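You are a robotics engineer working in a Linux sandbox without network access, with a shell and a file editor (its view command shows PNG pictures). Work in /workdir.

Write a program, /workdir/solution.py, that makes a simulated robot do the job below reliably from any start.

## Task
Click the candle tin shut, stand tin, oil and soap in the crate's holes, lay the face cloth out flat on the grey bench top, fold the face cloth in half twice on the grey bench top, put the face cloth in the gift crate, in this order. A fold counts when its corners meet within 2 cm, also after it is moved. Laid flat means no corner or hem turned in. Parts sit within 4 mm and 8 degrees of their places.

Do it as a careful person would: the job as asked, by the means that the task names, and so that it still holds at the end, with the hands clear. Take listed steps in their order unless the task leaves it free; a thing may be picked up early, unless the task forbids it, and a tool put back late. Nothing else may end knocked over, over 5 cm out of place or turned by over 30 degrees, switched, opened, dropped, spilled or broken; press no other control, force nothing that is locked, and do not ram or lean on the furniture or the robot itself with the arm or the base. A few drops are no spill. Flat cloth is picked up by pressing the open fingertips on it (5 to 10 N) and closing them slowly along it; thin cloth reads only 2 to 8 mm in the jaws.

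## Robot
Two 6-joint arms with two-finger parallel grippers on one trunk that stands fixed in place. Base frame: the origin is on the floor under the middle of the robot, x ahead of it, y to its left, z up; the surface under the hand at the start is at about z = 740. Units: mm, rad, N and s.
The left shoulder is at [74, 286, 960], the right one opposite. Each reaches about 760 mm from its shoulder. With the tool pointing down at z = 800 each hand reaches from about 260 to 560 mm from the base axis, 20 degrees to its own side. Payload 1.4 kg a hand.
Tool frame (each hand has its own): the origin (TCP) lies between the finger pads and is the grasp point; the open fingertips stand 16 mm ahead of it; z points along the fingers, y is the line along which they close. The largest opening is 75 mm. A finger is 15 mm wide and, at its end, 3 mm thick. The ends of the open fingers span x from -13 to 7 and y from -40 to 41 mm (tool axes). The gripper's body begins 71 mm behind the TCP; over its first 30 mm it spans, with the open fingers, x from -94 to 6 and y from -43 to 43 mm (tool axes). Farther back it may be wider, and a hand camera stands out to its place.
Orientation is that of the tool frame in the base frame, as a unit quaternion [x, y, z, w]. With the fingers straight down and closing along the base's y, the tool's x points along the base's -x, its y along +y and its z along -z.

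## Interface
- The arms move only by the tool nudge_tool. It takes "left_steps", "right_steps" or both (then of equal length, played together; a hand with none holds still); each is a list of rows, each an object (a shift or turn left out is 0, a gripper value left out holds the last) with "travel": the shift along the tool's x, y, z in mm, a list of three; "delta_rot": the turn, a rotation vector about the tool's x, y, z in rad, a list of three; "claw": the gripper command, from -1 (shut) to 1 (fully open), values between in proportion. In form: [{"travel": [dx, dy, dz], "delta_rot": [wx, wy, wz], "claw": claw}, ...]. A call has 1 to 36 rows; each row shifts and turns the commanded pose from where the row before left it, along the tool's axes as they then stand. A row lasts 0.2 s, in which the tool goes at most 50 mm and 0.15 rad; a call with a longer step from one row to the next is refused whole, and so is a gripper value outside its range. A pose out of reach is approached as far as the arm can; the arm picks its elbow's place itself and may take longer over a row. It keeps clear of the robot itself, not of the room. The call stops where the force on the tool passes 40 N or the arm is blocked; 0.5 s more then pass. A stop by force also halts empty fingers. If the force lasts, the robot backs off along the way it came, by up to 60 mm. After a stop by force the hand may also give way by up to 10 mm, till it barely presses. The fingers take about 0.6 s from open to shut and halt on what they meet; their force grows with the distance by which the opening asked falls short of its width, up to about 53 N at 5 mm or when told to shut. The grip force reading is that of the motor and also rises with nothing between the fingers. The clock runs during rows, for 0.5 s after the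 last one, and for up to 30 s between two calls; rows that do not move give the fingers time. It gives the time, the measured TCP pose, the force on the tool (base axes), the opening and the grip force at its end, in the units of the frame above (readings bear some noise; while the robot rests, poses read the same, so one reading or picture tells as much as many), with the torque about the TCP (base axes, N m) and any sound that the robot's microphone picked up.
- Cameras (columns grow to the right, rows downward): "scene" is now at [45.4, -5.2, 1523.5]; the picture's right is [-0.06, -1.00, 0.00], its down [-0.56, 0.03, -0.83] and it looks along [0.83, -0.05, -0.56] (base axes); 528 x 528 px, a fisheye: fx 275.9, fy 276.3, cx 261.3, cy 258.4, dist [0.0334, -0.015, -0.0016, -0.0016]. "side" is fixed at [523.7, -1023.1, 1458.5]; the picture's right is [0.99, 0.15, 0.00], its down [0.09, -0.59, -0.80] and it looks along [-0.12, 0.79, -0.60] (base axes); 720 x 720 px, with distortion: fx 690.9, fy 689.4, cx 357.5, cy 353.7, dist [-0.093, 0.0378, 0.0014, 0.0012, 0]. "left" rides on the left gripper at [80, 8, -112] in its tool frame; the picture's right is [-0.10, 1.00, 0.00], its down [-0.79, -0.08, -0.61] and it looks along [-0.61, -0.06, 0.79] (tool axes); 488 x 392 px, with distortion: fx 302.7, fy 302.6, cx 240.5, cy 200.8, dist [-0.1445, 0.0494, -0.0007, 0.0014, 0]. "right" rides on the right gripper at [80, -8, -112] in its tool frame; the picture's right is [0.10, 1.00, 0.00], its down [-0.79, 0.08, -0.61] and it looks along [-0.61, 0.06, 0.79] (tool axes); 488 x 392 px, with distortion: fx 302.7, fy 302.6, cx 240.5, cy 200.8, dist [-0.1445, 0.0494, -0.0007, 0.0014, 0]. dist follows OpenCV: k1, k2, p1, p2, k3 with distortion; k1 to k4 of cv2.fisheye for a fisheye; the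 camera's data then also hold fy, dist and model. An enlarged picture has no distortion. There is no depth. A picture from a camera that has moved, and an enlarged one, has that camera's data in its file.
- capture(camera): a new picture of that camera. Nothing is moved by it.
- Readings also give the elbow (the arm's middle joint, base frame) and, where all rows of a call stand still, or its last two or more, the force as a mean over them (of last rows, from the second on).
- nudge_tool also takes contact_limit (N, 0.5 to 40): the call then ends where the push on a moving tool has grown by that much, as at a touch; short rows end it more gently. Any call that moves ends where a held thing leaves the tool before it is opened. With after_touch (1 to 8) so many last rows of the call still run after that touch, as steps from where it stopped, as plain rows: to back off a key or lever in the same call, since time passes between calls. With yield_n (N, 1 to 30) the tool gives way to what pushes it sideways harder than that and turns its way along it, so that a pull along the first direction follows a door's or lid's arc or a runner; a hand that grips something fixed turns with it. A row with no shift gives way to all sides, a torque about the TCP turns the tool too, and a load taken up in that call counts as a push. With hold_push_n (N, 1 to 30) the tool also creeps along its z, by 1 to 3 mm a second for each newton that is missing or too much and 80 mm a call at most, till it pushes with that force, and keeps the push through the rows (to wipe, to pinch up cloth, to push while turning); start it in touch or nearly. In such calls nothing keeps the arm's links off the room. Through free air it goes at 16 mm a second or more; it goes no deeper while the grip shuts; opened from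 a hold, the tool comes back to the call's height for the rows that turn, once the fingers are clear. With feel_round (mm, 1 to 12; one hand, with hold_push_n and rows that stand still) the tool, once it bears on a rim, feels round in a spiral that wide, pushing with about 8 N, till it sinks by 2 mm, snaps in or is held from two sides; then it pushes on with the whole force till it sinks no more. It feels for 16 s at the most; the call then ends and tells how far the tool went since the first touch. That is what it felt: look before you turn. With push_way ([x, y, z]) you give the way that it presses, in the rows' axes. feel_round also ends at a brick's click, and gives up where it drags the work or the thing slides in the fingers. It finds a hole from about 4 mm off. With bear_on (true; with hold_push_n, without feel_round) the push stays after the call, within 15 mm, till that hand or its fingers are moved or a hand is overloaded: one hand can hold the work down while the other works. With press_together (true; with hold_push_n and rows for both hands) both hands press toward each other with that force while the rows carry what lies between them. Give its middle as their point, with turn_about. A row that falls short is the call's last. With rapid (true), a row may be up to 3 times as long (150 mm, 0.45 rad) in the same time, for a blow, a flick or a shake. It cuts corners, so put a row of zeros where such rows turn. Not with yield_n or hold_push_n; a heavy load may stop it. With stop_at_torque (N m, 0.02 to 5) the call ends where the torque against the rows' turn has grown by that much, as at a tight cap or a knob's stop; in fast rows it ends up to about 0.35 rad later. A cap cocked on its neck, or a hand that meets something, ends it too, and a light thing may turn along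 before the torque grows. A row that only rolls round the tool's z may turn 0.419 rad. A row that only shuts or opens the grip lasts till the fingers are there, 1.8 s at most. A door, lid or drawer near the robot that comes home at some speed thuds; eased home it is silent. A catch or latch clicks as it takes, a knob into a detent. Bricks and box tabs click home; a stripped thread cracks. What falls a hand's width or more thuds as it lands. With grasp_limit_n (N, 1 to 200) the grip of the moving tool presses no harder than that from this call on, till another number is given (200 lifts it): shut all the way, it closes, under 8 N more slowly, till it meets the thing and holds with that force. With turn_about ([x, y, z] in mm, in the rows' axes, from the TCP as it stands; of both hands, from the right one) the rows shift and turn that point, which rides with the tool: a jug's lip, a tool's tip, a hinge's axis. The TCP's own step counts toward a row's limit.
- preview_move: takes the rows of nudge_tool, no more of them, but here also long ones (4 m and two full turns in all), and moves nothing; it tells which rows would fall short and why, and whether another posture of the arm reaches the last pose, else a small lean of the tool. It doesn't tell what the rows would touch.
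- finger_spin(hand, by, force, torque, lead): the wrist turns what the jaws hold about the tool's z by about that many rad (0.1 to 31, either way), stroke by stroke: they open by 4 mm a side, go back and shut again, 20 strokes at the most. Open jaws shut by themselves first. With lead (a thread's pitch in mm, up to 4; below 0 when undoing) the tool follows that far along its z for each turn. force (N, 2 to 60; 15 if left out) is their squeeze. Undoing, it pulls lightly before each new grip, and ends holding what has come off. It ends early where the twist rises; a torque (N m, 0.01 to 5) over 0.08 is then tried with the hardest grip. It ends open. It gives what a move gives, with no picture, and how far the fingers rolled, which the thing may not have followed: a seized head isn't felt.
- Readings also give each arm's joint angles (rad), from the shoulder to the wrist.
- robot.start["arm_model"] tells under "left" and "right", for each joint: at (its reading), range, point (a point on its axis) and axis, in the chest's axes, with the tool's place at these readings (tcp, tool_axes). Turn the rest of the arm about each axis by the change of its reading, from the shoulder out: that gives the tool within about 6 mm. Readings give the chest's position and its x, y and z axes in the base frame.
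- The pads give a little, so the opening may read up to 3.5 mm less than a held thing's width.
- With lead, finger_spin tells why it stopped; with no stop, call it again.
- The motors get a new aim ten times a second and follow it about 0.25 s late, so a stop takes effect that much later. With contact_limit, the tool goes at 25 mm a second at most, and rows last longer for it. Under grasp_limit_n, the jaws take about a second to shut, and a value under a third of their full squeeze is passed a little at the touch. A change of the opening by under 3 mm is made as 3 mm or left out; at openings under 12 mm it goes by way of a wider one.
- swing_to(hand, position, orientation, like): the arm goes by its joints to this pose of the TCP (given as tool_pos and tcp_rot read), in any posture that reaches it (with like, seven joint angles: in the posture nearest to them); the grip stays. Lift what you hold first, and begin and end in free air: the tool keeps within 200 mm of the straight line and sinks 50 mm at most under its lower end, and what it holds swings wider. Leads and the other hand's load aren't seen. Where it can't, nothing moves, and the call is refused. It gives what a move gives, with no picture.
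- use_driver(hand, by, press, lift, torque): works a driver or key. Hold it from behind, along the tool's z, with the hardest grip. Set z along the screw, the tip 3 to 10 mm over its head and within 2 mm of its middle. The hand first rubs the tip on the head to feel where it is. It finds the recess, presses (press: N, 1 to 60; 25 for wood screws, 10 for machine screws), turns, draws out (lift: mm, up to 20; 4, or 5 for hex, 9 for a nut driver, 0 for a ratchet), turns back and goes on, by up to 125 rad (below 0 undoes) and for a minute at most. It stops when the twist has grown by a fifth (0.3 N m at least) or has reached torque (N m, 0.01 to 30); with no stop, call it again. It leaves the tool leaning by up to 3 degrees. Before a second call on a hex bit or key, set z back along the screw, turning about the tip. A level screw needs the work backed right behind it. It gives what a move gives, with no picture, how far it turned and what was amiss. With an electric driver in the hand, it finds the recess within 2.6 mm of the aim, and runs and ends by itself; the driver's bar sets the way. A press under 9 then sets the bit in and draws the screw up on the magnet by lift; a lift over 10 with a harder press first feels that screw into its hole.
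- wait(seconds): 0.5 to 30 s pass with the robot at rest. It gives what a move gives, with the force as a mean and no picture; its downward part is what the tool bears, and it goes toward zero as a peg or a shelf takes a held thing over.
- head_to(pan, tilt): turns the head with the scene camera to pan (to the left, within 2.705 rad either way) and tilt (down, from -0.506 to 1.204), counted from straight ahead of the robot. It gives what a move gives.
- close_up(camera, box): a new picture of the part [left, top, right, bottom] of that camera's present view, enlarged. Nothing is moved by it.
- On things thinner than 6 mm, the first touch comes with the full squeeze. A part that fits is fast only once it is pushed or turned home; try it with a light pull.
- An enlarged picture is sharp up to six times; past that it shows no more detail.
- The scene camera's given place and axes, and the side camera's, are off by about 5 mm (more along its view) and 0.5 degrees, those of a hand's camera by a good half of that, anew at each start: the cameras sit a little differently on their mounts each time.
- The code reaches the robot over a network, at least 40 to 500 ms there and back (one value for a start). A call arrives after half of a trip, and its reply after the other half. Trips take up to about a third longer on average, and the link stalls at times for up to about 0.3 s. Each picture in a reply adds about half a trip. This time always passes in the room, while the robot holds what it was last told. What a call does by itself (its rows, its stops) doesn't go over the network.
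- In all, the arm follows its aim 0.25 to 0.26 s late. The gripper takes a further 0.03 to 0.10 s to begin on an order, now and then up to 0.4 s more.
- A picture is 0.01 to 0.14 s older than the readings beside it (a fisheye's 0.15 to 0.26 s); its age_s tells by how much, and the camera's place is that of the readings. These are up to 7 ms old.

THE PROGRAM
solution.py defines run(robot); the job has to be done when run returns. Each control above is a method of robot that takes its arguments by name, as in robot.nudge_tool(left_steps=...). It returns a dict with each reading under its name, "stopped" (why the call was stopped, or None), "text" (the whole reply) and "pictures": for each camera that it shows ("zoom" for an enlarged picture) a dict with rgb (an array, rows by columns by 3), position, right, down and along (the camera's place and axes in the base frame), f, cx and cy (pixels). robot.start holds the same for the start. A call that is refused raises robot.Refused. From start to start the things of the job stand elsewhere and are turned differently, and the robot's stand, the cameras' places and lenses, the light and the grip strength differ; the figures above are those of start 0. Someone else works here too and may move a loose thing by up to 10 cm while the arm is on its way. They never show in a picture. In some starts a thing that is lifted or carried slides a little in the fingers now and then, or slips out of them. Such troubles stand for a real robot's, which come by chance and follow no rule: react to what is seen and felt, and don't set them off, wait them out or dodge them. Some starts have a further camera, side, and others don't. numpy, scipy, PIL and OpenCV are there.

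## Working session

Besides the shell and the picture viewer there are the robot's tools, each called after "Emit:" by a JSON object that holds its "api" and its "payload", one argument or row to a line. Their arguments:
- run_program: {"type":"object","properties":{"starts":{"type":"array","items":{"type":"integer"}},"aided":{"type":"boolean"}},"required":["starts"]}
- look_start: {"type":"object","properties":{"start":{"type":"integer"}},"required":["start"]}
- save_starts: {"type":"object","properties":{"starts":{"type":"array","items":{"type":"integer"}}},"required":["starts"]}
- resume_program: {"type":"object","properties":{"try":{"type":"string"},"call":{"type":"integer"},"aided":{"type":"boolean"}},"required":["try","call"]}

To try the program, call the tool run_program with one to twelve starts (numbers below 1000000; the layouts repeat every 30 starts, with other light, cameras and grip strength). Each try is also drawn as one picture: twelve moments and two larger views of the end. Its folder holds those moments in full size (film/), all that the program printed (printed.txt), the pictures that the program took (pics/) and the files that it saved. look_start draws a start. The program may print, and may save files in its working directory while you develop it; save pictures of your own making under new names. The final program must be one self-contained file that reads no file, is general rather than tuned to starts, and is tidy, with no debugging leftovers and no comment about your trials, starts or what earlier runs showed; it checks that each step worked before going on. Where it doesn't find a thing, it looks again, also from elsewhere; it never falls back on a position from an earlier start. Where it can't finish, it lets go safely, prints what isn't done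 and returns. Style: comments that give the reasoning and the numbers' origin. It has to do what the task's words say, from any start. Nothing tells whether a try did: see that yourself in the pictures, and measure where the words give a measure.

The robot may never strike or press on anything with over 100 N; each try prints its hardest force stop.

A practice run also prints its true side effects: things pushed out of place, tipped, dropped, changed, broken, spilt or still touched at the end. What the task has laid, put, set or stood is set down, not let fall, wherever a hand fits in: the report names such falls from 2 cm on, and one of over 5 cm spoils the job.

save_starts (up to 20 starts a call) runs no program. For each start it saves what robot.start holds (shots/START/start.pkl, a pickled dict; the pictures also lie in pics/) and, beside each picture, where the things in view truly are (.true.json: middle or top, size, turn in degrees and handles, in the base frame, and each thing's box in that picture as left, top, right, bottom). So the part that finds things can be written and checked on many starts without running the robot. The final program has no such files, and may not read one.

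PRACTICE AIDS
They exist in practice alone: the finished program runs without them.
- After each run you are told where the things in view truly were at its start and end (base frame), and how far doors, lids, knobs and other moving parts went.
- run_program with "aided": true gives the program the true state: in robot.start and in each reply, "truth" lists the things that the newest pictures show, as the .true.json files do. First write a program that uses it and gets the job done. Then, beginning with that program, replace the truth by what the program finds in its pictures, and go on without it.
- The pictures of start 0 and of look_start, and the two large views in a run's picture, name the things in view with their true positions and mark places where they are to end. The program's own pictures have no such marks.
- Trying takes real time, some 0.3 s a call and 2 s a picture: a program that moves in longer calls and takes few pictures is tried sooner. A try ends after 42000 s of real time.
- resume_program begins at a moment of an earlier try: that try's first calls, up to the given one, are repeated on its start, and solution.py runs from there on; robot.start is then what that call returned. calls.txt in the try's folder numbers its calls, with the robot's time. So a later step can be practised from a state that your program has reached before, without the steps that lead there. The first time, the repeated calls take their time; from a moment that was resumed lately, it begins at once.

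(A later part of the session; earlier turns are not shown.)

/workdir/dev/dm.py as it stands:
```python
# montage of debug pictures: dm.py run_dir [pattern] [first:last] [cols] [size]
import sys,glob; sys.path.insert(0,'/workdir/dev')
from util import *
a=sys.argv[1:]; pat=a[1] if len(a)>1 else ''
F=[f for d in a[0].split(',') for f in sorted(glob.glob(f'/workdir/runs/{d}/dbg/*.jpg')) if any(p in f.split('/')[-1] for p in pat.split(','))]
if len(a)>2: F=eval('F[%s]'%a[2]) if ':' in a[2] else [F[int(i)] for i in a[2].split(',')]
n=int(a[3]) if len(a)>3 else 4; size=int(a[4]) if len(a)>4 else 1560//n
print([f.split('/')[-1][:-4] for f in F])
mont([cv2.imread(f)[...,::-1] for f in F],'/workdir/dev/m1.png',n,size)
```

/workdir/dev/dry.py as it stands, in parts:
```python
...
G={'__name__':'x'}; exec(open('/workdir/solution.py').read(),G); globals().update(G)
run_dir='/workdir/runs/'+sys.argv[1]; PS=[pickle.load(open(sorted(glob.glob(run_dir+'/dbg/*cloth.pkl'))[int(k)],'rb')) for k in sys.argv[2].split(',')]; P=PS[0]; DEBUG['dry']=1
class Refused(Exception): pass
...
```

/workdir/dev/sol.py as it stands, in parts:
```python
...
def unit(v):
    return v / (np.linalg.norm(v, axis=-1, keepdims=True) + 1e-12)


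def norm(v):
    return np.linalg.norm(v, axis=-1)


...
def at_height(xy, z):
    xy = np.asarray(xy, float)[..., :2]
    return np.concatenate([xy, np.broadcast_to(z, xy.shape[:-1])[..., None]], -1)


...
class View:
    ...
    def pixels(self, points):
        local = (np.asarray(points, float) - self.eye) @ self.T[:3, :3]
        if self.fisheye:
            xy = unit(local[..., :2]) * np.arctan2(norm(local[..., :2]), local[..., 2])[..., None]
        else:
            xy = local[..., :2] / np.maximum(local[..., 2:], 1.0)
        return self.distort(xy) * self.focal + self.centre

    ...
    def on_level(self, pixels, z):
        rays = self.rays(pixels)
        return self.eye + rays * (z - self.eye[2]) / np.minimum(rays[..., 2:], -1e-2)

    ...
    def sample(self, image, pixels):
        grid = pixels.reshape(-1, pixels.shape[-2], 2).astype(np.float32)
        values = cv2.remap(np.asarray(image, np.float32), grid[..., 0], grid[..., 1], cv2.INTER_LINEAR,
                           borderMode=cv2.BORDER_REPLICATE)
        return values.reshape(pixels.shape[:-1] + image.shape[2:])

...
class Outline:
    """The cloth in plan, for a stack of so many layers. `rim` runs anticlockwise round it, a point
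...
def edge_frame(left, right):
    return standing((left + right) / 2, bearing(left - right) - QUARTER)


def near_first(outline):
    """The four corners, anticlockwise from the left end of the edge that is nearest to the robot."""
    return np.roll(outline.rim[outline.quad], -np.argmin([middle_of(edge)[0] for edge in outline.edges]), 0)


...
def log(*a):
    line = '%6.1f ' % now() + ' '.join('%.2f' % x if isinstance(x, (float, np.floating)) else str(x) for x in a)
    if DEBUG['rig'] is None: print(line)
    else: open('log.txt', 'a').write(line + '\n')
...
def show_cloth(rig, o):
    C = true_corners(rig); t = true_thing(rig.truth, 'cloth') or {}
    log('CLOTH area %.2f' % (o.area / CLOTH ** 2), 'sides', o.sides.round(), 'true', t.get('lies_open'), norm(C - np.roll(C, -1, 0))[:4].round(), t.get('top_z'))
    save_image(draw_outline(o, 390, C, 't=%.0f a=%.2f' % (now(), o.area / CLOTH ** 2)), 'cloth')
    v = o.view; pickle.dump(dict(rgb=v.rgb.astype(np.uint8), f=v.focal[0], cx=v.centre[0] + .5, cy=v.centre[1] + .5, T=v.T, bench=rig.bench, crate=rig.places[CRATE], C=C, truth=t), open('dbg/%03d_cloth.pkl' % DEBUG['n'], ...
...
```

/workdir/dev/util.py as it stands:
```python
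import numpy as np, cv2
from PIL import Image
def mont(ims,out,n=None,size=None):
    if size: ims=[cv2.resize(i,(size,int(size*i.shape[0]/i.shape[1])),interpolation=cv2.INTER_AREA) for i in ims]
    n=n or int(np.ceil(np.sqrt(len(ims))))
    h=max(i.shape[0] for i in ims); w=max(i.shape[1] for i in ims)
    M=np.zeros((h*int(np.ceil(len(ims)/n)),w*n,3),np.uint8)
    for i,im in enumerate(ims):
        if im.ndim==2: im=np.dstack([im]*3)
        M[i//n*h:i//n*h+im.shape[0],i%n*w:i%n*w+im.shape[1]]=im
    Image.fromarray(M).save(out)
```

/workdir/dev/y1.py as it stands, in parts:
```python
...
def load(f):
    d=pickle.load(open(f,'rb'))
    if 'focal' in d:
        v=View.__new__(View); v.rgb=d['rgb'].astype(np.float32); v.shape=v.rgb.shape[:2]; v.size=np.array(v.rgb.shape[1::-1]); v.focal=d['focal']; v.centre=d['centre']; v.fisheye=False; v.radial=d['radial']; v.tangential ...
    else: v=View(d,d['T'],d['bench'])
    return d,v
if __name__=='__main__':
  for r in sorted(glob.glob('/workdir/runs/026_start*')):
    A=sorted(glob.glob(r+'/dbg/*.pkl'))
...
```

```bash
cd /workdir && grep -H -E "T f2 (before|slid|shut|taut|laid)|VAR2" runs/026_start*/log.txt | cut -c10-200 | sed 's/log.txt://' | awk '{$2=""; print}' | head -100; python3 dev/dm.py "026_start*" f2_hand_laid 0:16 4 390
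```

```text
start10/  VAR2 {'inside': 75.0, 'slide': 36.0}
start10/  T f2 before [36.2] [[1, 3, 9], [5, -20, 15], [-285, -2, 15], [-291, 7, 6]] [[-470, -462, 246]]
start10/  T f2 slid [44.0] [[6, 2, 9], [10, -21, 15], [-271, -16, 12], [-278, -12, 7]] [[-237, -73, 25]]
start10/  T f2 shut [3.0] [[7, 1, 9], [11, -21, 15], [-271, -18, 11], [-279, -13, 6]] [[-237, -75, 20]]
start10/  T f2 taut [3.0] [[-6, 0, 9], [-6, -22, 15], [-302, -13, 9], [-303, -5, 4]] [[-280, -77, 23]]
start10/  T f2 laid [3.0] [[-5, 0, 8], [-5, -21, 13], [-38, -7, 39], [-163, 56, 3]] [[-24, -77, 31]]
start14/  VAR2 {'inside': 75.0, 'slide': 26.0}
start14/  T f2 before [36.0] [[0, 6, 4], [6, -15, 16], [-289, -7, 15], [-296, 9, 3]] [[-470, -463, 245]]
start14/  T f2 slid [43.7] [[0, 6, 4], [6, -14, 16], [-282, -13, 18], [-292, -1, 3]] [[-251, -73, 19]]
start14/  T f2 shut [6.2] [[0, 6, 4], [6, -14, 16], [-279, -19, 8], [-290, -8, 3]] [[-250, -75, 13]]
start14/  T f2 taut [6.2] [[-19, 6, 4], [-14, -14, 16], [-306, -20, 10], [-315, -9, 3]] [[-285, -75, 25]]
start14/  T f2 laid [4.3] [[-11, 7, 4], [-5, -13, 13], [-48, -12, 44], [-104, -16, 26]] [[-41, -78, 32]]
start17/  VAR2 {'inside': 65.0, 'slide': 26.0}
start17/  T f2 before [35.8] [[-8, 9, 6], [0, 2, 11], [-293, 4, 11], [-304, -5, 7]] [[-515, -427, 248]]
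start17/  T f2 slid [43.7] [[-8, 9, 6], [0, 2, 11], [-282, 0, 10], [-287, -14, 4]] [[-252, -62, 23]]
start17/  T f2 shut [3.9] [[-8, 9, 6], [0, 2, 12], [-281, -11, 5], [-287, -22, 3]] [[-252, -65, 18]]
start17/  T f2 taut [3.9] [[-22, 8, 6], [-16, 1, 12], [-307, -11, 7], [-313, -21, 3]] [[-284, -64, 26]]
start17/  T f2 laid [3.6] [[-22, 8, 6], [-15, 1, 12], [-62, -2, 46], [-194, 36, 3]] [[-43, -63, 33]]
start20/  VAR2 {'inside': 75.0, 'slide': 36.0}
start20/  T f2 before [35.7] [[2, -2, 9], [6, -13, 16], [-290, -7, 17], [-289, 4, 4]] [[-445, -456, 244]]
start20/  T f2 slid [43.5] [[2, -2, 9], [6, -13, 16], [-285, -13, 16], [-287, -8, 3]] [[-247, -71, 22]]
start20/  T f2 shut [7.5] [[2, -2, 9], [6, -13, 16], [-280, -22, 12], [-282, -21, 3]] [[-245, -73, 20]]
start20/  T f2 taut [7.5] [[-23, -4, 10], [-24, -15, 16], [-314, -23, 10], [-315, -19, 3]] [[-285, -75, 25]]
start20/  T f2 laid [6.6] [[-23, -3, 9], [-23, -15, 15], [-66, -17, 55], [-75, -9, 56]] [[-63, -77, 31]]
start20/  VAR2 {'inside': 75.0, 'slide': 26.0}
start20/  T f2 before [36.6] [[0, 2, 3], [1, -32, 18], [-287, -24, 15], [-294, -2, 9]] [[-455, -470, 246]]
start20/  T f2 slid [44.4] [[0, 2, 3], [1, -32, 18], [-270, -23, 13], [-283, -8, 9]] [[-258, -70, 22]]
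start20/  T f2 shut [3.6] [[0, 2, 3], [1, -32, 18], [-270, -32, 13], [-286, -27, 12]] [[-254, -75, 18]]
start20/  T f2 taut [3.6] [[0, 2, 3], [0, -32, 17], [-291, -26, 30], [-295, -16, 10]] [[-285, -76, 26]]
start20/  T f2 laid [2.4] [[0, 2, 3], [1, -31, 17], [3, -24, 35], [-155, 51, 3]] [[-12, -73, 31]]
start21/  VAR2 {'inside': 75.0, 'slide': 26.0}
start21/  T f2 before [35.8] [[2, -2, 9], [10, -20, 16], [-281, -10, 15], [-286, -3, 3]] [[-485, -448, 245]]
start21/  T f2 slid [43.5] [[2, -2, 9], [10, -20, 16], [-278, -23, 22], [-286, -22, 6]] [[-244, -74, 21]]
start21/  T f2 shut [3.5] [[2, -2, 9], [10, -20, 16], [-272, -35, 34], [-283, -31, 10]] [[-245, -76, 16]]
start21/  T f2 taut [3.5] [[-4, -5, 9], [-2, -21, 14], [-289, -39, 56], [-294, -3, 3]] [[-276, -75, 25]]
start21/  T f2 laid [3.0] [[-4, -5, 8], [-2, -21, 15], [3, -33, 45], [-144, 51, 3]] [[-20, -79, 31]]
start22/  VAR2 {'inside': 75.0, 'slide': 36.0}
start22/  T f2 before [36.0] [[-3, 4, 3], [0, -3, 14], [-278, 4, 11], [-291, 1, 7]] [[-477, -459, 247]]
start22/  T f2 slid [43.8] [[-3, 4, 3], [0, -3, 14], [-276, -1, 13], [-291, -12, 3]] [[-243, -70, 18]]
start22/  T f2 shut [7.6] [[-3, 4, 3], [0, -3, 14], [-273, -7, 20], [-281, -29, 3]] [[-239, -74, 15]]
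start22/  T f2 taut [7.6] [[-23, 3, 3], [-20, -4, 13], [-311, -10, 24], [-313, -26, 3]] [[-280, -76, 23]]
start22/  T f2 laid [7.6] [[-23, 3, 3], [-20, -4, 13], [-13, -10, 44], [-57, -8, 55]] [[-47, -77, 33]]
start22/  VAR2 {'inside': 65.0, 'slide': 26.0}
start22/  T f2 before [36.0] [[-2, -3, 7], [0, -3, 16], [-291, -1, 12], [-296, -7, 3]] [[-486, -453, 247]]
start22/  T f2 slid [43.8] [[-2, -3, 7], [0, -3, 16], [-287, -3, 10], [-290, -14, 3]] [[-258, -59, 18]]
start22/  T f2 shut [5.6] [[-2, -3, 7], [0, -3, 16], [-286, -21, 3], [-287, -32, 3]] [[-254, -65, 13]]
start22/  T f2 taut [5.6] [[-14, -8, 8], [-12, -7, 16], [-304, -21, 5], [-307, -30, 3]] [[-284, -65, 24]]
start22/  T f2 laid [4.8] [[-13, -7, 7], [-10, -6, 15], [-10, -18, 46], [-64, -20, 40]] [[-35, -70, 32]]
start26/  VAR2 {'inside': 75.0, 'slide': 36.0}
start26/  T f2 before [35.8] [[2, 2, 3], [16, -23, 15], [-277, 4, 9], [-294, -1, 4]] [[-508, -443, 245]]
start26/  T f2 slid [43.6] [[2, 2, 3], [16, -23, 15], [-273, -2, 7], [-292, -16, 3]] [[-244, -73, 23]]
start26/  T f2 shut [7.0] [[2, 2, 3], [16, -23, 15], [-272, -7, 8], [-287, -27, 3]] [[-242, -76, 20]]
start26/  T f2 taut [7.0] [[-22, -1, 3], [-9, -27, 15], [-305, -5, 8], [-317, -19, 3]] [[-286, -75, 25]]
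start26/  T f2 laid [6.8] [[-22, -1, 3], [-9, -26, 13], [-19, 0, 37], [-57, -8, 55]] [[-44, -78, 34]]
start26/  VAR2 {'inside': 75.0, 'slide': 26.0}
start26/  T f2 before [36.4] [[1, 1, 5], [6, -13, 13], [-290, -12, 15], [-292, -3, 9]] [[-508, -436, 248]]
start26/  T f2 slid [44.2] [[1, 1, 5], [6, -13, 13], [-287, -17, 13], [-291, -13, 8]] [[-253, -74, 23]]
start26/  T f2 shut [5.2] [[1, 1, 5], [6, -13, 13], [-285, -33, 10], [-289, -22, 5]] [[-253, -76, 20]]
start26/  T f2 taut [5.2] [[-14, -1, 5], [-11, -14, 13], [-307, -32, 9], [-309, -20, 3]] [[-283, -76, 25]]
start26/  T f2 laid [4.8] [[-14, 0, 4], [-10, -14, 13], [-25, -20, 59], [-48, -12, 62]] [[-38, -76, 31]]
start37/  VAR2 {'inside': 65.0, 'slide': 36.0}
start37/  T f2 before [36.4] [[1, 1, 10], [1, -18, 10], [-285, -20, 11], [-292, -1, 9]] [[-468, -492, 245]]
start37/  T f2 slid [44.5] [[10, -2, 10], [11, -21, 10], [-257, -18, 11], [-267, -6, 11]] [[-246, -62, 23]]
start37/  T f2 shut [4.2] [[13, -2, 10], [12, -21, 10], [-253, -20, 31], [-266, -9, 15]] [[-244, -66, 20]]
start37/  T f2 taut [4.2] [[4, -6, 10], [0, -23, 10], [-290, -22, 30], [-293, -4, 15]] [[-282, -66, 24]]
start37/  T f2 laid [3.9] [[6, -4, 9], [5, -24, 9], [6, -24, 33], [-2, -6, 16]] [[-10, -70, 31]]
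start4/  VAR2 {'inside': 75.0, 'slide': 26.0}
start4/  T f2 before [36.2] [[5, -4, 7], [2, -4, 14], [-291, -21, 14], [-290, -4, 10]] [[-457, -481, 246]]
start4/  T f2 slid [44.0] [[5, -4, 7], [2, -4, 15], [-288, -27, 10], [-289, -14, 5]] [[-255, -72, 22]]
start4/  T f2 shut [8.8] [[5, -4, 7], [2, -4, 15], [-283, -40, 6], [-285, -27, 3]] [[-251, -76, 19]]
start4/  T f2 taut [8.8] [[-11, -5, 7], [-17, -6, 14], [-309, -36, 10], [-306, -23, 3]] [[-282, -75, 24]]
start4/  T f2 laid [4.8] [[-10, -5, 7], [-16, -6, 13], [-48, -31, 60], [-53, -19, 62]] [[-39, -76, 32]]
start4/  VAR2 {'inside': 75.0, 'slide': 26.0}
start4/  T f2 before [36.3] [[-6, 1, 3], [2, -3, 13], [-286, -5, 12], [-295, -1, 3]] [[-419, -510, 247]]
start4/  T f2 slid [44.2] [[-6, 1, 3], [2, -3, 13], [-287, -11, 16], [-297, -13, 3]] [[-255, -71, 21]]
start4/  T f2 shut [6.6] [[-6, 1, 3], [2, -3, 13], [-284, -11, 25], [-291, -30, 3]] [[-253, -75, 18]]
start4/  T f2 taut [6.6] [[-24, 1, 3], [-17, -3, 14], [-312, -10, 28], [-315, -32, 3]] [[-284, -74, 27]]
start4/  T f2 laid [6.2] [[-22, 1, 3], [-15, -3, 13], [-20, -9, 40], [-61, -19, 62]] [[-52, -74, 29]]
start40/  VAR2 {'inside': 65.0, 'slide': 26.0}
start40/  T f2 before [36.3] [[0, 4, 7], [1, -1, 12], [-290, 0, 16], [-294, 3, 11]] [[-507, -428, 245]]
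start40/  T f2 slid [44.2] [[0, 4, 7], [1, -1, 12], [-288, -7, 10], [-293, -9, 5]] [[-257, -64, 22]]
start40/  T f2 shut [5.0] [[0, 4, 7], [1, -1, 12], [-288, -19, 9], [-292, -12, 3]] [[-255, -66, 20]]
start40/  T f2 taut [5.0] [[-19, 5, 7], [-20, -1, 12], [-314, -17, 9], [-315, -11, 3]] [[-285, -66, 25]]
start40/  T f2 laid [4.3] [[-17, 5, 7], [-18, -1, 12], [-54, -7, 57], [-72, -2, 57]] [[-53, -64, 29]]
start7/  VAR2 {'inside': 75.0, 'slide': 36.0}
start7/  T f2 before [36.0] [[0, 4, 3], [0, -12, 9], [-287, -25, 16], [-292, 2, 4]] [[-425, -506, 244]]
start7/  T f2 slid [43.9] [[0, 4, 3], [0, -12, 9], [-283, -29, 28], [-290, -17, 3]] [[-241, -71, 22]]
start7/  T f2 shut [8.4] [[0, 4, 3], [0, -12, 9], [-279, -25, 42], [-283, -33, 3]] [[-237, -74, 20]]
start7/  T f2 taut [8.4] [[-33, 5, 3], [-34, -11, 9], [-319, -26, 48], [-320, -33, 3]] [[-281, -75, 25]]
start7/  T f2 laid [8.2] [[-32, 5, 3], [-33, -10, 9], [-38, -30, 62], [-107, -16, 55]] [[-79, -74, 30]]
['024_f2_hand_laid', '027_f2_hand_laid', '024_f2_hand_laid', '024_f2_hand_laid', '038_f2_hand_laid', '024_f2_hand_laid', '024_f2_hand_laid', '040_f2_hand_laid', '023_f2_hand_laid', '038_f2_hand_laid', '025_f2_hand_laid', '024_f2_hand_laid', '038_f2_hand_laid', '027_f2_hand_laid', '023_f2_hand_laid']
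```

View /workdir/dev/m1.png

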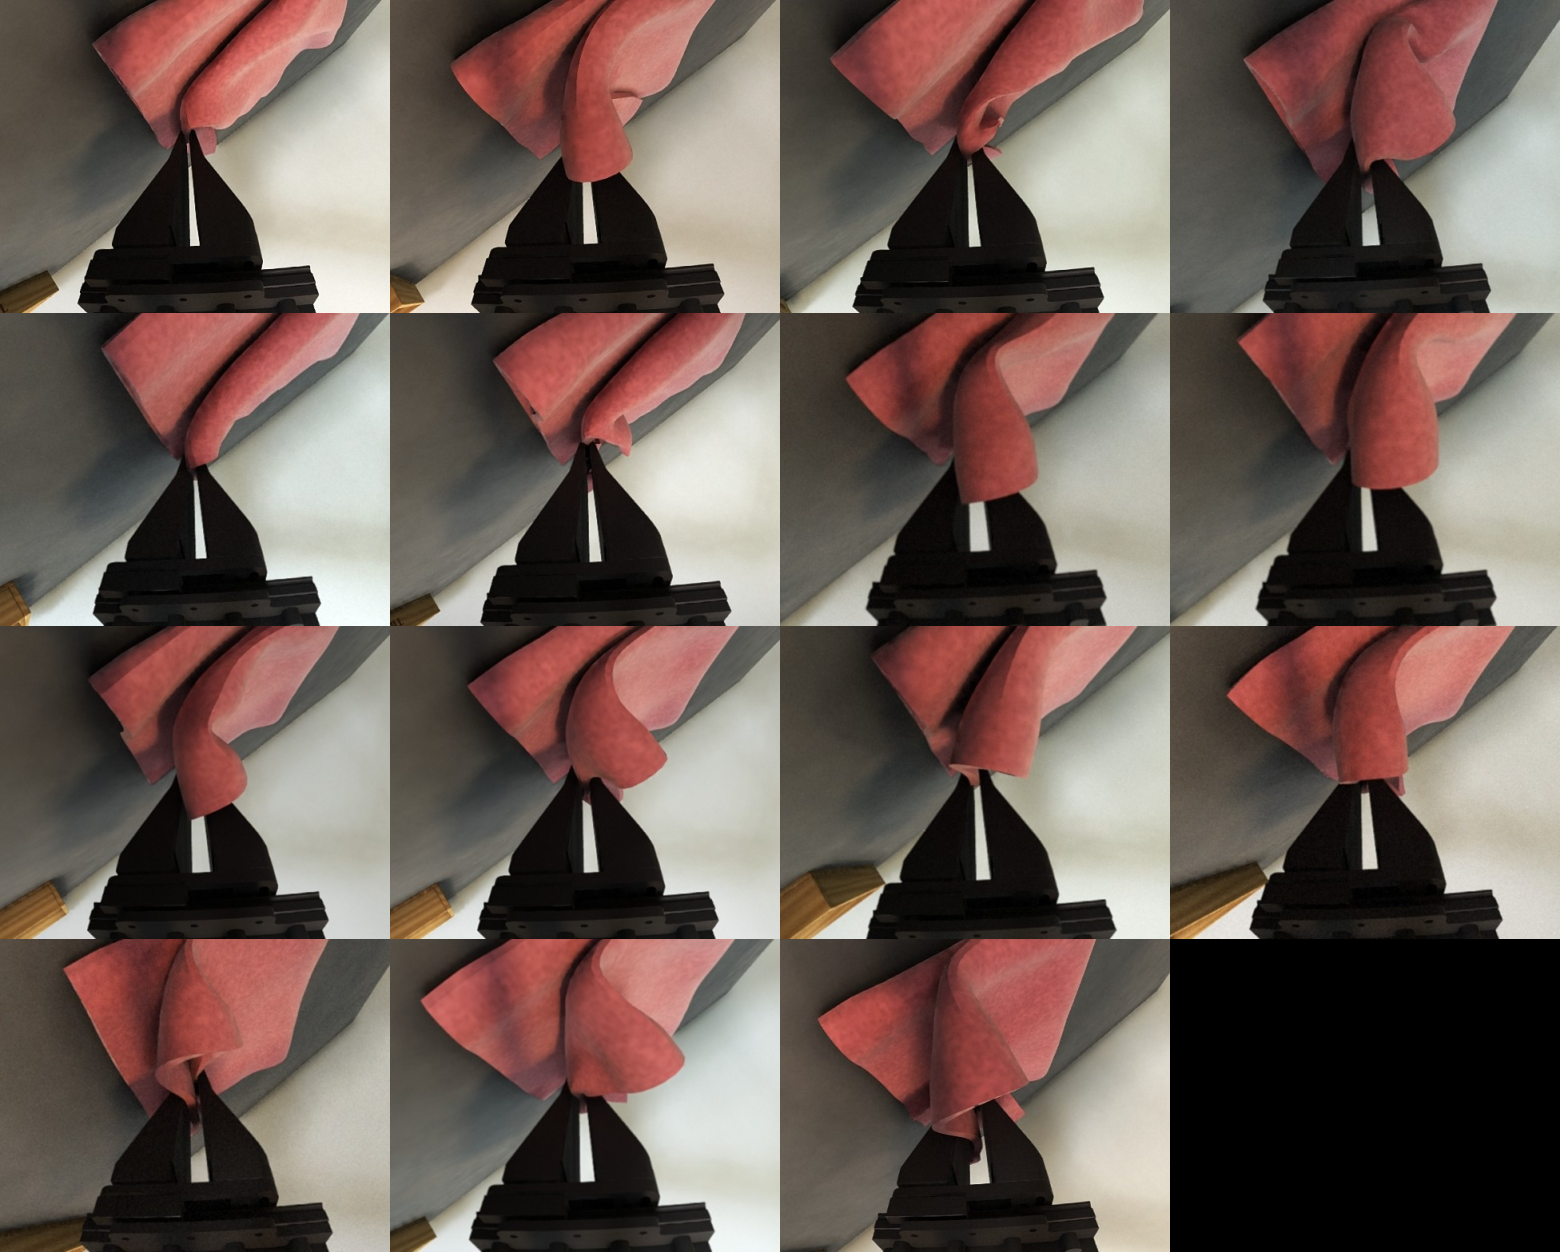

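```bash
cd /workdir && cat dev/t4.py dev/mock.py; cat src/52_crate.py; sed -n 1,60p dev/layouts.py
```

```text
exec(open('/workdir/dev/mock.py').read())
class Fake(Outline):
    def __init__(s,P):
        P=np.asarray(P)[:,:2]; P=P if cross2(P[1]-P[0],P[2]-P[1])>0 else P[::-1]; s.rim=along_loop(P,2.)[0]; s.centre=P.mean(0); s.area=abs(cross2(P,np.roll(P,-1,0)).sum())/2
import sys
items=len(sys.argv)>2; log=lambda *a:0
def D(c): return None if c is None else '%s t%.2f b%s s%.2f y%d'%(c.arm.name[0],tool_angles(c.R)[1],getattr(c,'back','-'),c.slack(),np.degrees(yaw_of(c.site)))
if sys.argv[0].endswith('t4.py'):
  for s in eval(sys.argv[1]):
    rig,l=mock_rig(s,items); out=[]; t0=time.time()
    try:
        sites,costs=flat_sites(rig); site=sites[0]; o=Fake(apply(site,at_height(SQUARE,0))); a,b,c,d=near_first(o)
        out.append('centre %s yaw %d'%(o.centre.round(),np.degrees(yaw_of(edge_frame(a,b)))))
        K=lambda p:Corner(p,0,0,1.57,1,0); out.append('turn %s'%bool(plan_turn_over(rig,K(a),K(b),sites,costs)))
        G={}
        def watch(rig,carry,name,F,corners): G['F']=F; raise KeyError
        try: fold_once(rig,o)
        except KeyError: pass
        by=G['F'][:2,3]-(c+d)/2; out.append('drag %d'%norm(by)); a,b,c,d=np.array([a,b,c,d])+by
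        strip=Fake([d,(a+d)/2,(b+c)/2,c])
        for side in (1,):
            p,taken,other=plan_second_fold(rig,strip,side); out.append('| %d f2 %s'%(side,D(p)))
            m=(c+d)/2; mm=(a+b+c+d)/4; st=Fake([m,mm,(b+c)/2,c] if side>0 else [d,(a+d)/2,mm,m])
            out.append('stow %s'%D(plan_stow(rig,st,side,[rig.places[CRATE]@pose(BAY,turn(2,k*QUARTER)) for k in range(4)])))
    except Trouble as e: out.append('TROUBLE %s'%e)
    print(s,*out,'bay',apply(rig.places[CRATE],BAY)[:2].round(),'%.0fs'%(time.time()-t0),flush=True)
__name__='x'
exec(open('/workdir/dev/layouts.py').read())
def mock_rig(s,items=False):
    S=pickle.load(open(f'/workdir/shots/{s}/start.pkl','rb'))
    class R: start=S
    rig=Rig(R); DEBUG['rig']=None; l=layout(s); rig.bench=l['bench']
    rig.places={k:v for k,v in l.items() if isinstance(k,Thing) and (items or k is CRATE)}
    if not items:
        for th in (TIN,OIL,SOAP): rig.places[th]=l[CRATE]@pose([*HOLES[th.name],5])
    for a in rig.arms: a.read=a.rest
    return rig,l


# ------------------------------------------------------- sliding the crate
# Where the crate's holes or bay are out of reach, or it stands where the cloth is to be folded, a
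# hand pinches its wall and slides it over the bench. At the end it is slid back.
WALL_OPENING = 19.0

Drag = namedtuple("Drag", "arm grip path blocking cost")


def wall_grips():
    """TCP poses in the crate's frame with the jaws across a wall and the fingertips above the block."""
    x, y = CRATE.X - CRATE.WALL / 2, CRATE.Y - CRATE.WALL / 2
    spots = [((along * x, side * y), 0.0) for side in (1, -1) for along in (-0.8, -0.4, 0, 0.35, 0.78)]
    spots += [((side * x, along * y), np.pi / 2) for side in (1, -1) for along in (-0.72, -0.35, 0, 0.35, 0.72)]
    grips = [(at_height(xy, CRATE.BLOCK_TOP + 3), tool(line + way, tilt))
             for xy, line in spots for way in (0, np.pi) for tilt in (0, 0.3, 0.55, 0.75, 0.9)]
    return np.array([pose(tips - FINGERTIP * R[:, 2] + 6 * abs(R[2, 0]) * UP, R) for tips, R in grips])


def swept(path):
    return [solid(T, (-CRATE.X, CRATE.X), (-CRATE.Y, CRATE.Y), (-10, 100)) for T in path]


def overhang(rig, crates):
    """How far the crate, at each of these poses, stands out beyond the bench's edges."""
    return (abs(apply(inv(rig.bench) @ crates, CRATE.hulls[0][:4])[..., :2]) - BENCH).max((-1, -2))


def cloth_points(rig):
    return np.array([at_height((x, y) + turn(2, yaw)[:2, :2] @ p, TABLE + 10) for x, y, yaw, a, b, *_ in rig.cloth
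                     for p in along_loop(rectangle(a, b, 0)[:, :2], 25)[0]]).reshape(-1, 3)


def plan_drag(rig, goals, costs):
    """The cheapest straight slide of the crate to one of the goals, or None. Loose things that it
    would meet cost extra, as they have to be moved first; cloth on the bench must not be met."""
    crate, grips = rig.places[CRATE], wall_grips()
    loose = [thing for thing in rig.places if thing is not CRATE and not is_seated(rig, thing)]
    cloth = cloth_points(rig)
    cloth = cloth[:0] if len(cloth) and distance(cloth.mean(0), swept([crate])) < 0 else cloth
    costs = costs + norm((goals - crate)[:, :3, 3]) / 500 + abs(wrap(yaw_of(goals) - yaw_of(crate))) / 2
    costs = np.where(overhang(rig, goals) < max(overhang(rig, crate), -12) + 2, costs, np.inf)
    # A grip near the line through the crate's middle has the least twist to bear.
    tilts = np.arcsin(norm(grips[:, :2, 2]))
    choices = {}
    for arm in rig.arms:
        within = np.nonzero(np.minimum(arm.slack(crate @ grips), arm.slack(backed(crate @ grips, 25, 30))) > 0.04)[0]
        room = rig.room(arm, crate @ grips[within], WALL_OPENING, rig.other(arm).rest,
                        rig.things() + rig.cloth + [rig.wall()]) if len(within) else np.zeros(0)
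        choices[arm] = within[room > 1.5]
    best = Drag(None, None, None, None, np.inf)
    for goal, cost in sorted(zip(goals, costs), key=lambda pair: pair[1])[:400]:
        if cost >= best.cost:
            break
        path = np.concatenate([crate[None], between(crate, goal, int(rows_needed(crate, goal, 30)) + 2)])

        def met(points, radius):
            return distance(points, swept(path[1:])) < np.minimum(distance(points, swept(path[:1])) - 2, radius + 25)

        blocking = [thing for thing in loose if met(apply(rig.places[thing], thing.middle), 1.3 * thing.radius)]
        for arm, ks in choices.items() if not met(cloth, 0).any() else ():
            lever = abs(cross2(grips[ks, :2, 3], unit((inv(crate) @ goal)[:2, 3])))
            slack = arm.slack(path[:, None] @ grips[ks]).min(0)
            total = cost + 0.8 * len(blocking) + 0.5 * tilts[ks] + lever / 300 + np.where(slack > 0.04, 0, np.inf)
            solids = rig.things(but=[thing for thing in rig.places if thing not in loose or thing in blocking])
            for k in np.argsort(total)[:4]:
                if total[k] < best.cost and rig.room(arm, path @ grips[ks[k]], WALL_OPENING, rig.other(arm).rest,
                                                     solids + [rig.wall()]).min() > 8:
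                    best = Drag(arm, grips[ks[k]], path, blocking, total[k])
    return best if best.arm else None


def nearby_crates(rig):
    """Poses that the crate might be slid to."""
    rng, crate, n = np.random.default_rng(4), rig.places[CRATE], 8000
    size = rng.uniform(0.15, 1, n)
    return pose(crate[:3, 3] + at_height(rng.normal(0, 190, (n, 2)) * size[:, None], 0),
                turn(2, yaw_of(crate) + rng.uniform(-1.3, 1.3, n) * size))


def slide_crate(rig, goals, costs):
    """Slides the crate to the best of the goals; if a loose thing is in the way, moves that instead."""
    drag = plan_drag(rig, goals, costs)
    if drag is None:
        raise NoWay("the crate cannot be slid to a better place")
    if drag.blocking:
        return move_thing(rig, drag.blocking[0], rig.places[drag.blocking[0]][:3, 3], swept(drag.path))
    arm, crate = drag.arm, rig.places[CRATE]
    log("drag", arm.name, fmt(crate @ drag.grip), fmt(crate), "->", fmt(drag.path[-1]), drag.cost)  #D
    T = crate @ drag.grip
    rig.travel({arm: backed(T, 25, 30), rig.other(arm): rig.other(arm).rest}, WALL_OPENING)
    view = rig.hand_view(arm)
    if fit_edges(view, CRATE, crate, PLACED, rig.things(but=[CRATE]) + rig.cloth, None, 4).share < 0.35:
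        raise Trouble("the crate is not where it was")
    rig.crate_home = crate if rig.crate_home is None else rig.crate_home
    seated = [thing for thing in (TIN, OIL, SOAP) if is_seated(rig, thing)]
    try:
        rig.move({arm: backed(T, 8, 14)}, 20)
        if settle(rig, arm, T, contact_limit=8):
            raise Trouble("the fingers met something at the crate's wall")
        rig.still([arm], [-1, None], grasp_limit_n=200)
        log("wall", arm.opening, arm.force)  #D
        if not 1.5 < arm.opening < CRATE.WALL + 3:
            raise Trouble("the crate's wall is not in the fingers")
        hold = inv(crate) @ arm.T
        rig.move({arm: drag.path[1:] @ hold}, 16)
        rig.move({arm: drag.path[-1] @ hold}, 16)
        log("dragged", arm.opening, arm.force, fmt(arm.T @ inv(hold)))  #D
        rig.places[CRATE] = standing((arm.T @ inv(hold))[:2, 3], yaw_of(arm.T @ inv(hold)))
        rig.places.update({thing: seat_of(rig, thing) for thing in seated})
    finally:
        rig.still([arm], [claw_for(WALL_OPENING), None])
        rig.move({arm: [backed(arm.T, 8, 18), backed(arm.T, 25, 35)]}, 15)


def beyond_reach(crates, points, reach):
    """By how much points of the crate, at each of its poses, are farther than `reach` from both arms."""
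    spots = apply(crates, at_height(points, 0))[..., :2]
    return np.maximum(np.min([norm(spots - arm_base(side)[:2]) for side in (1, -1)], 0) - reach, 0).sum(-1)


def restore_crate(rig):
    """Slides the crate back, if it has been moved, to well within the 5 cm and 30 degrees allowed."""
    for _ in range(5):
        look_round(rig, [])
        home, crate = rig.crate_home, rig.places[CRATE]
        if home is None or norm((crate - home)[:3, 3]) < 25 and abs(wrap(yaw_of(crate) - yaw_of(home))) < 0.25:
            return
        goals = np.concatenate([between(crate, home, 30)[15:], nearby_crates(rig)])
        try:
            slide_crate(rig, goals, norm((goals - home)[:, :3, 3]) / 25 + 4 * abs(wrap(yaw_of(goals) - yaw_of(home))))
        except Trouble as trouble:
            log("trouble", trouble)  #D
            continue
    raise Trouble("the crate is not back in its place")
exec(open('/workdir/dev/sol.py').read())
import json,glob
def truth_of(s):
    T={}
    for f in sorted(glob.glob(f'/workdir/shots/{s}/pics/*.true.json')):
        d=json.load(open(f)); d=d['things'] if isinstance(d,dict) else d
        for t in d: T[t['name']+('_top' if 'top' in t else '')]=t
    return T
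def layout(s):
    T=truth_of(s); out={}
    b=T.get('grey bench top_top') or {3:dict(top=[473,0,740],yaw=-90),24:dict(top=[441,158,740],yaw=-45)}[s%30]; out['bench']=standing(b['top'],np.radians(b['yaw']+90))
    for k,th in (('gift crate',CRATE),('copper candle tin',OPEN_TIN),('bath oil bottle',OIL),('soap cube',SOAP),('copper tin lid',LID)):
        if k in T: out[th]=standing(T[k]['centre'],np.radians(T[k]['yaw']))
    out['cloth']=T['face cloth']; return out
def px(p): p=np.asarray(p)[...,:2]; return np.int32(np.stack([155-p[...,1]/5.2,215-p[...,0]/5.2],-1)*8)
def draw(l,s):
    im=np.full((235,310,3),255,np.uint8)
    def poly(P,c,fill=False):
        (cv2.fillPoly(im,[px(P)],c,cv2.LINE_AA,3) if fill else cv2.polylines(im,[px(P)],True,c,1,cv2.LINE_AA,3))
    poly(apply(l['bench'],rectangle(*BENCH,0)),(215,215,215),True); poly(rectangle(113,402,0,(48,0)),(0,0,0))
    for sd in (1,-1): poly(ring(636,0,(60,300*sd)),(150,150,255)); poly(ring(490,0,(60,300*sd)),(200,200,255))
    for line in CRATE.lines: poly(apply(l[CRATE],line),(40,90,140))
    for th,c in ((OPEN_TIN,(0,60,200)),(LID,(0,150,255)),(OIL,(255,0,0)),(SOAP,(0,170,0))):
        if th in l: poly(ring(th.radius,0,l[th][:2,3]),c,True)
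    C=np.array(l['cloth']['own_corners']); poly(ring(80,0,l['cloth']['centre'][:2]),(180,100,255)); poly(np.array([C[2],l['cloth']['centre']]),(180,0,255))
    cv2.putText(im,str(s),(3,16),0,.6,(0,0,0),1); return im,poly
if __name__=='__main__':
    ims=[draw(layout(s),s)[0] for s in range(30)]
    cv2.imwrite('/workdir/dev/m1.png',np.vstack([np.hstack(ims[i:i+5]) for i in range(0,30,5)]))
```

```bash
cd /workdir && python3 dev/layouts.py
```

```text
(no output)
```

View /workdir/dev/m1.png

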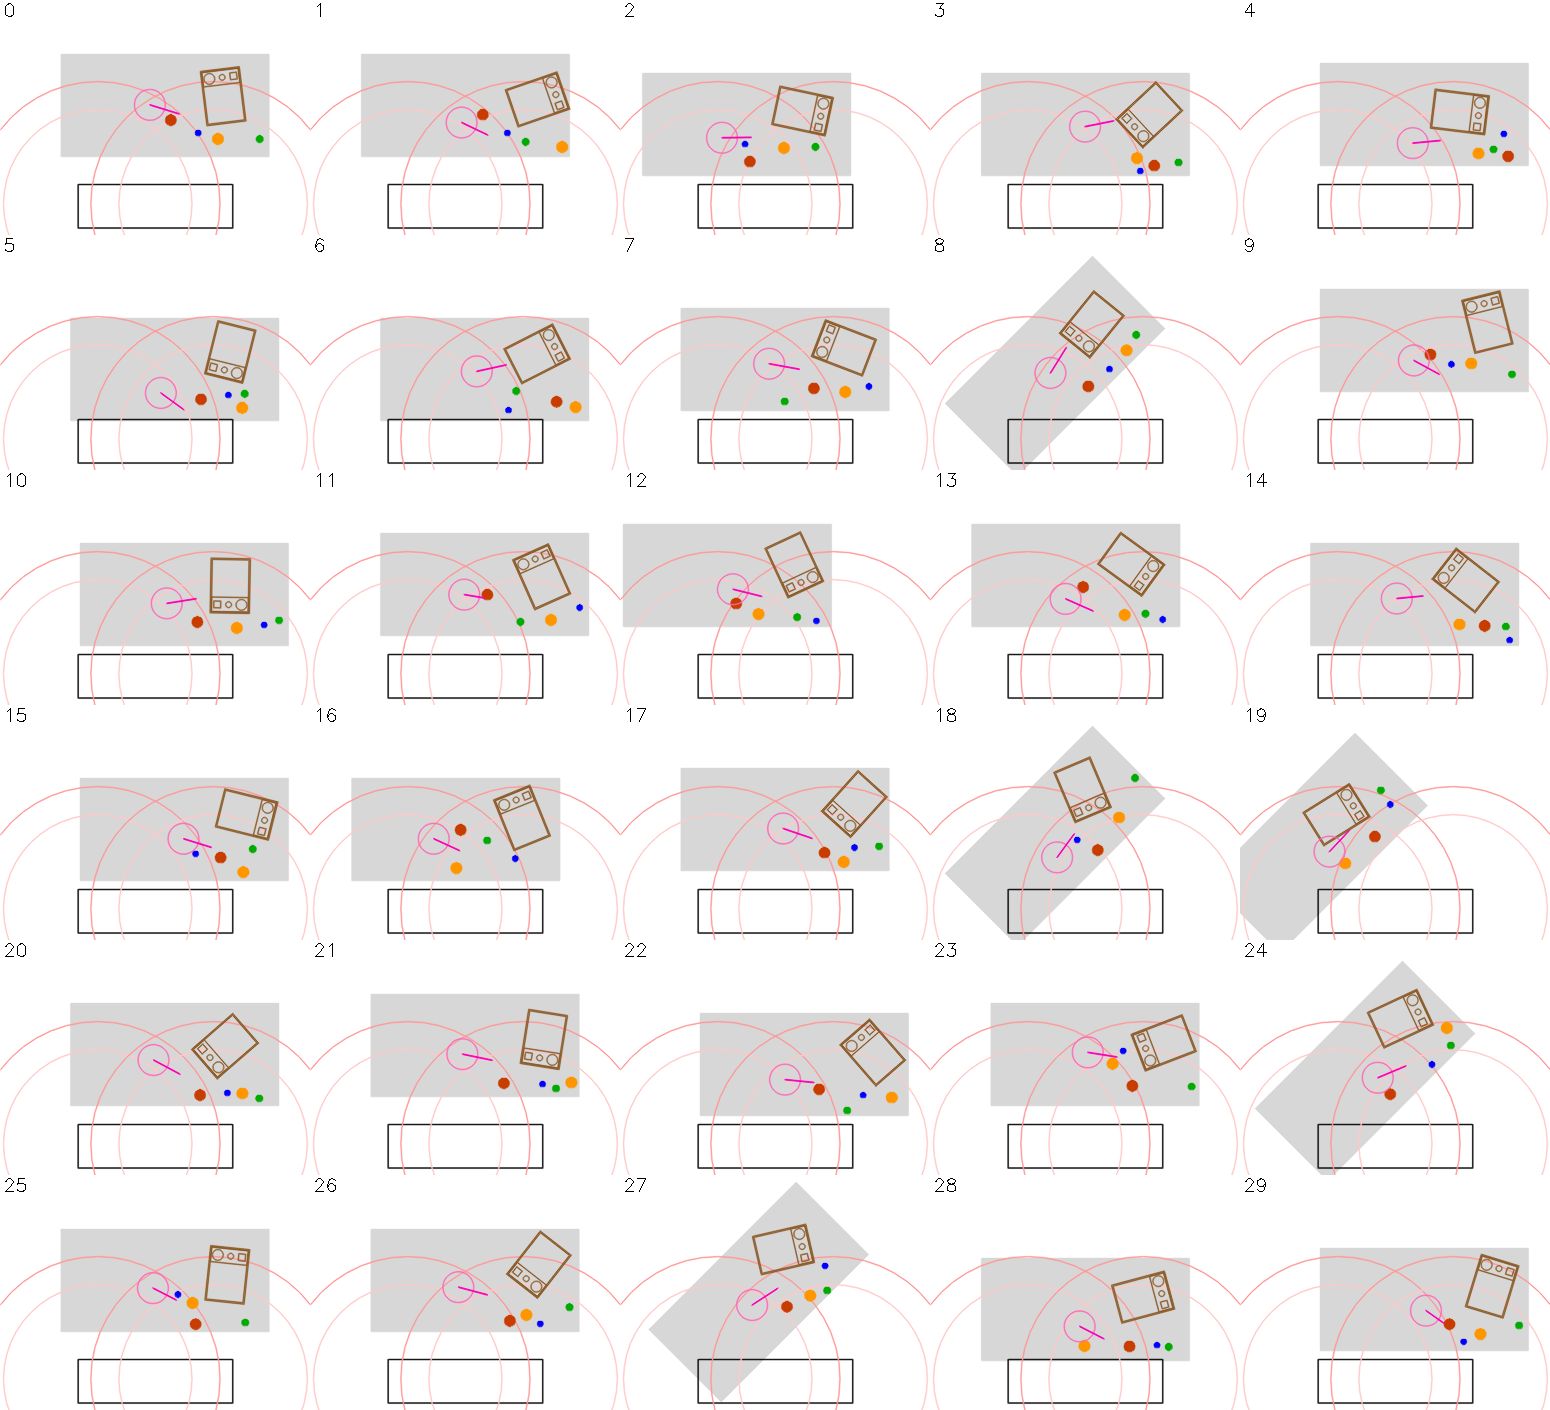

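```bash
cd /workdir
cat > dev/y2.py <<'E'
from y1 import *
from util import mont
ims=[]; cases=[]
for r in sorted(glob.glob('/workdir/runs/026_start*')+glob.glob('/workdir/runs/024_start*')):
    for a in sorted(glob.glob(r+'/dbg/*cloth.pkl')):
        d,v=load(a); C=d['C']; t=d['truth']
        if len(C)<4: continue
        D=norm(C[:,None,:2]-C[None,:,:2])
        if .47<t['lies_open']<.6 and (np.sort(D,1)[:,1]<36).all() and D.max()>270:
            o=Outline(v,2); q=near_first(o); F=edge_frame(q[3],q[2])
            for k,sg in ((3,1),(2,-1)):
                pair=C[np.argsort(norm(C[:,:2]-q[k]))[:2]]
                if norm(pair[0,:2]-q[k])<25: cases.append((a,v,q[k],F[:2,0],sg*F[:2,1],pair[np.argsort(pair[:,2])],2))
        elif t['lies_open']<.34 and D.max()<36:
            o=Outline(v,4); Q=o.rim[o.quad]; k=np.argmin(norm(Q-C[:,:2].mean(0)))
            cases.append((a,v,Q[k],unit(Q[k]-Q[k-1]),unit(Q[k]-Q[k-3]),C[np.argsort(C[:,2])],4))
if __name__=='__main__':
  for a,v,c,u,w,C,n in cases[int(sys.argv[1]):][:30]:
    s=np.arange(-50,20,.27); z=740+(14 if n==2 else 22)
    g=at_height(c+s[::-1,None,None]*u+s[None,:,None]*w,z); im=v.sample(v.rgb,v.pixels(g)); R=im[...,0]; m=np.median(R[-60:,:60]); im=np.dstack([np.clip(128+500*np.log(R/m)+80,0,255)]*3).astype(np.uint8)
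    for i,p in enumerate(C):
        p=v.on_level(v.pixels(p),z)[:2]-c; cv2.circle(im,(int((p@w+50)/.27),int((20-p@u)/.27)),3,[(0,0,255),(0,255,255),(255,255,0),(255,0,0)][3 if i==len(C)-1 else i],-1)
    ims.append(im)
  print(len(cases)); mont(ims,'/workdir/dev/m1.png',6,260)
E
cd dev && python3 y2.py 28
```

```text
85
```

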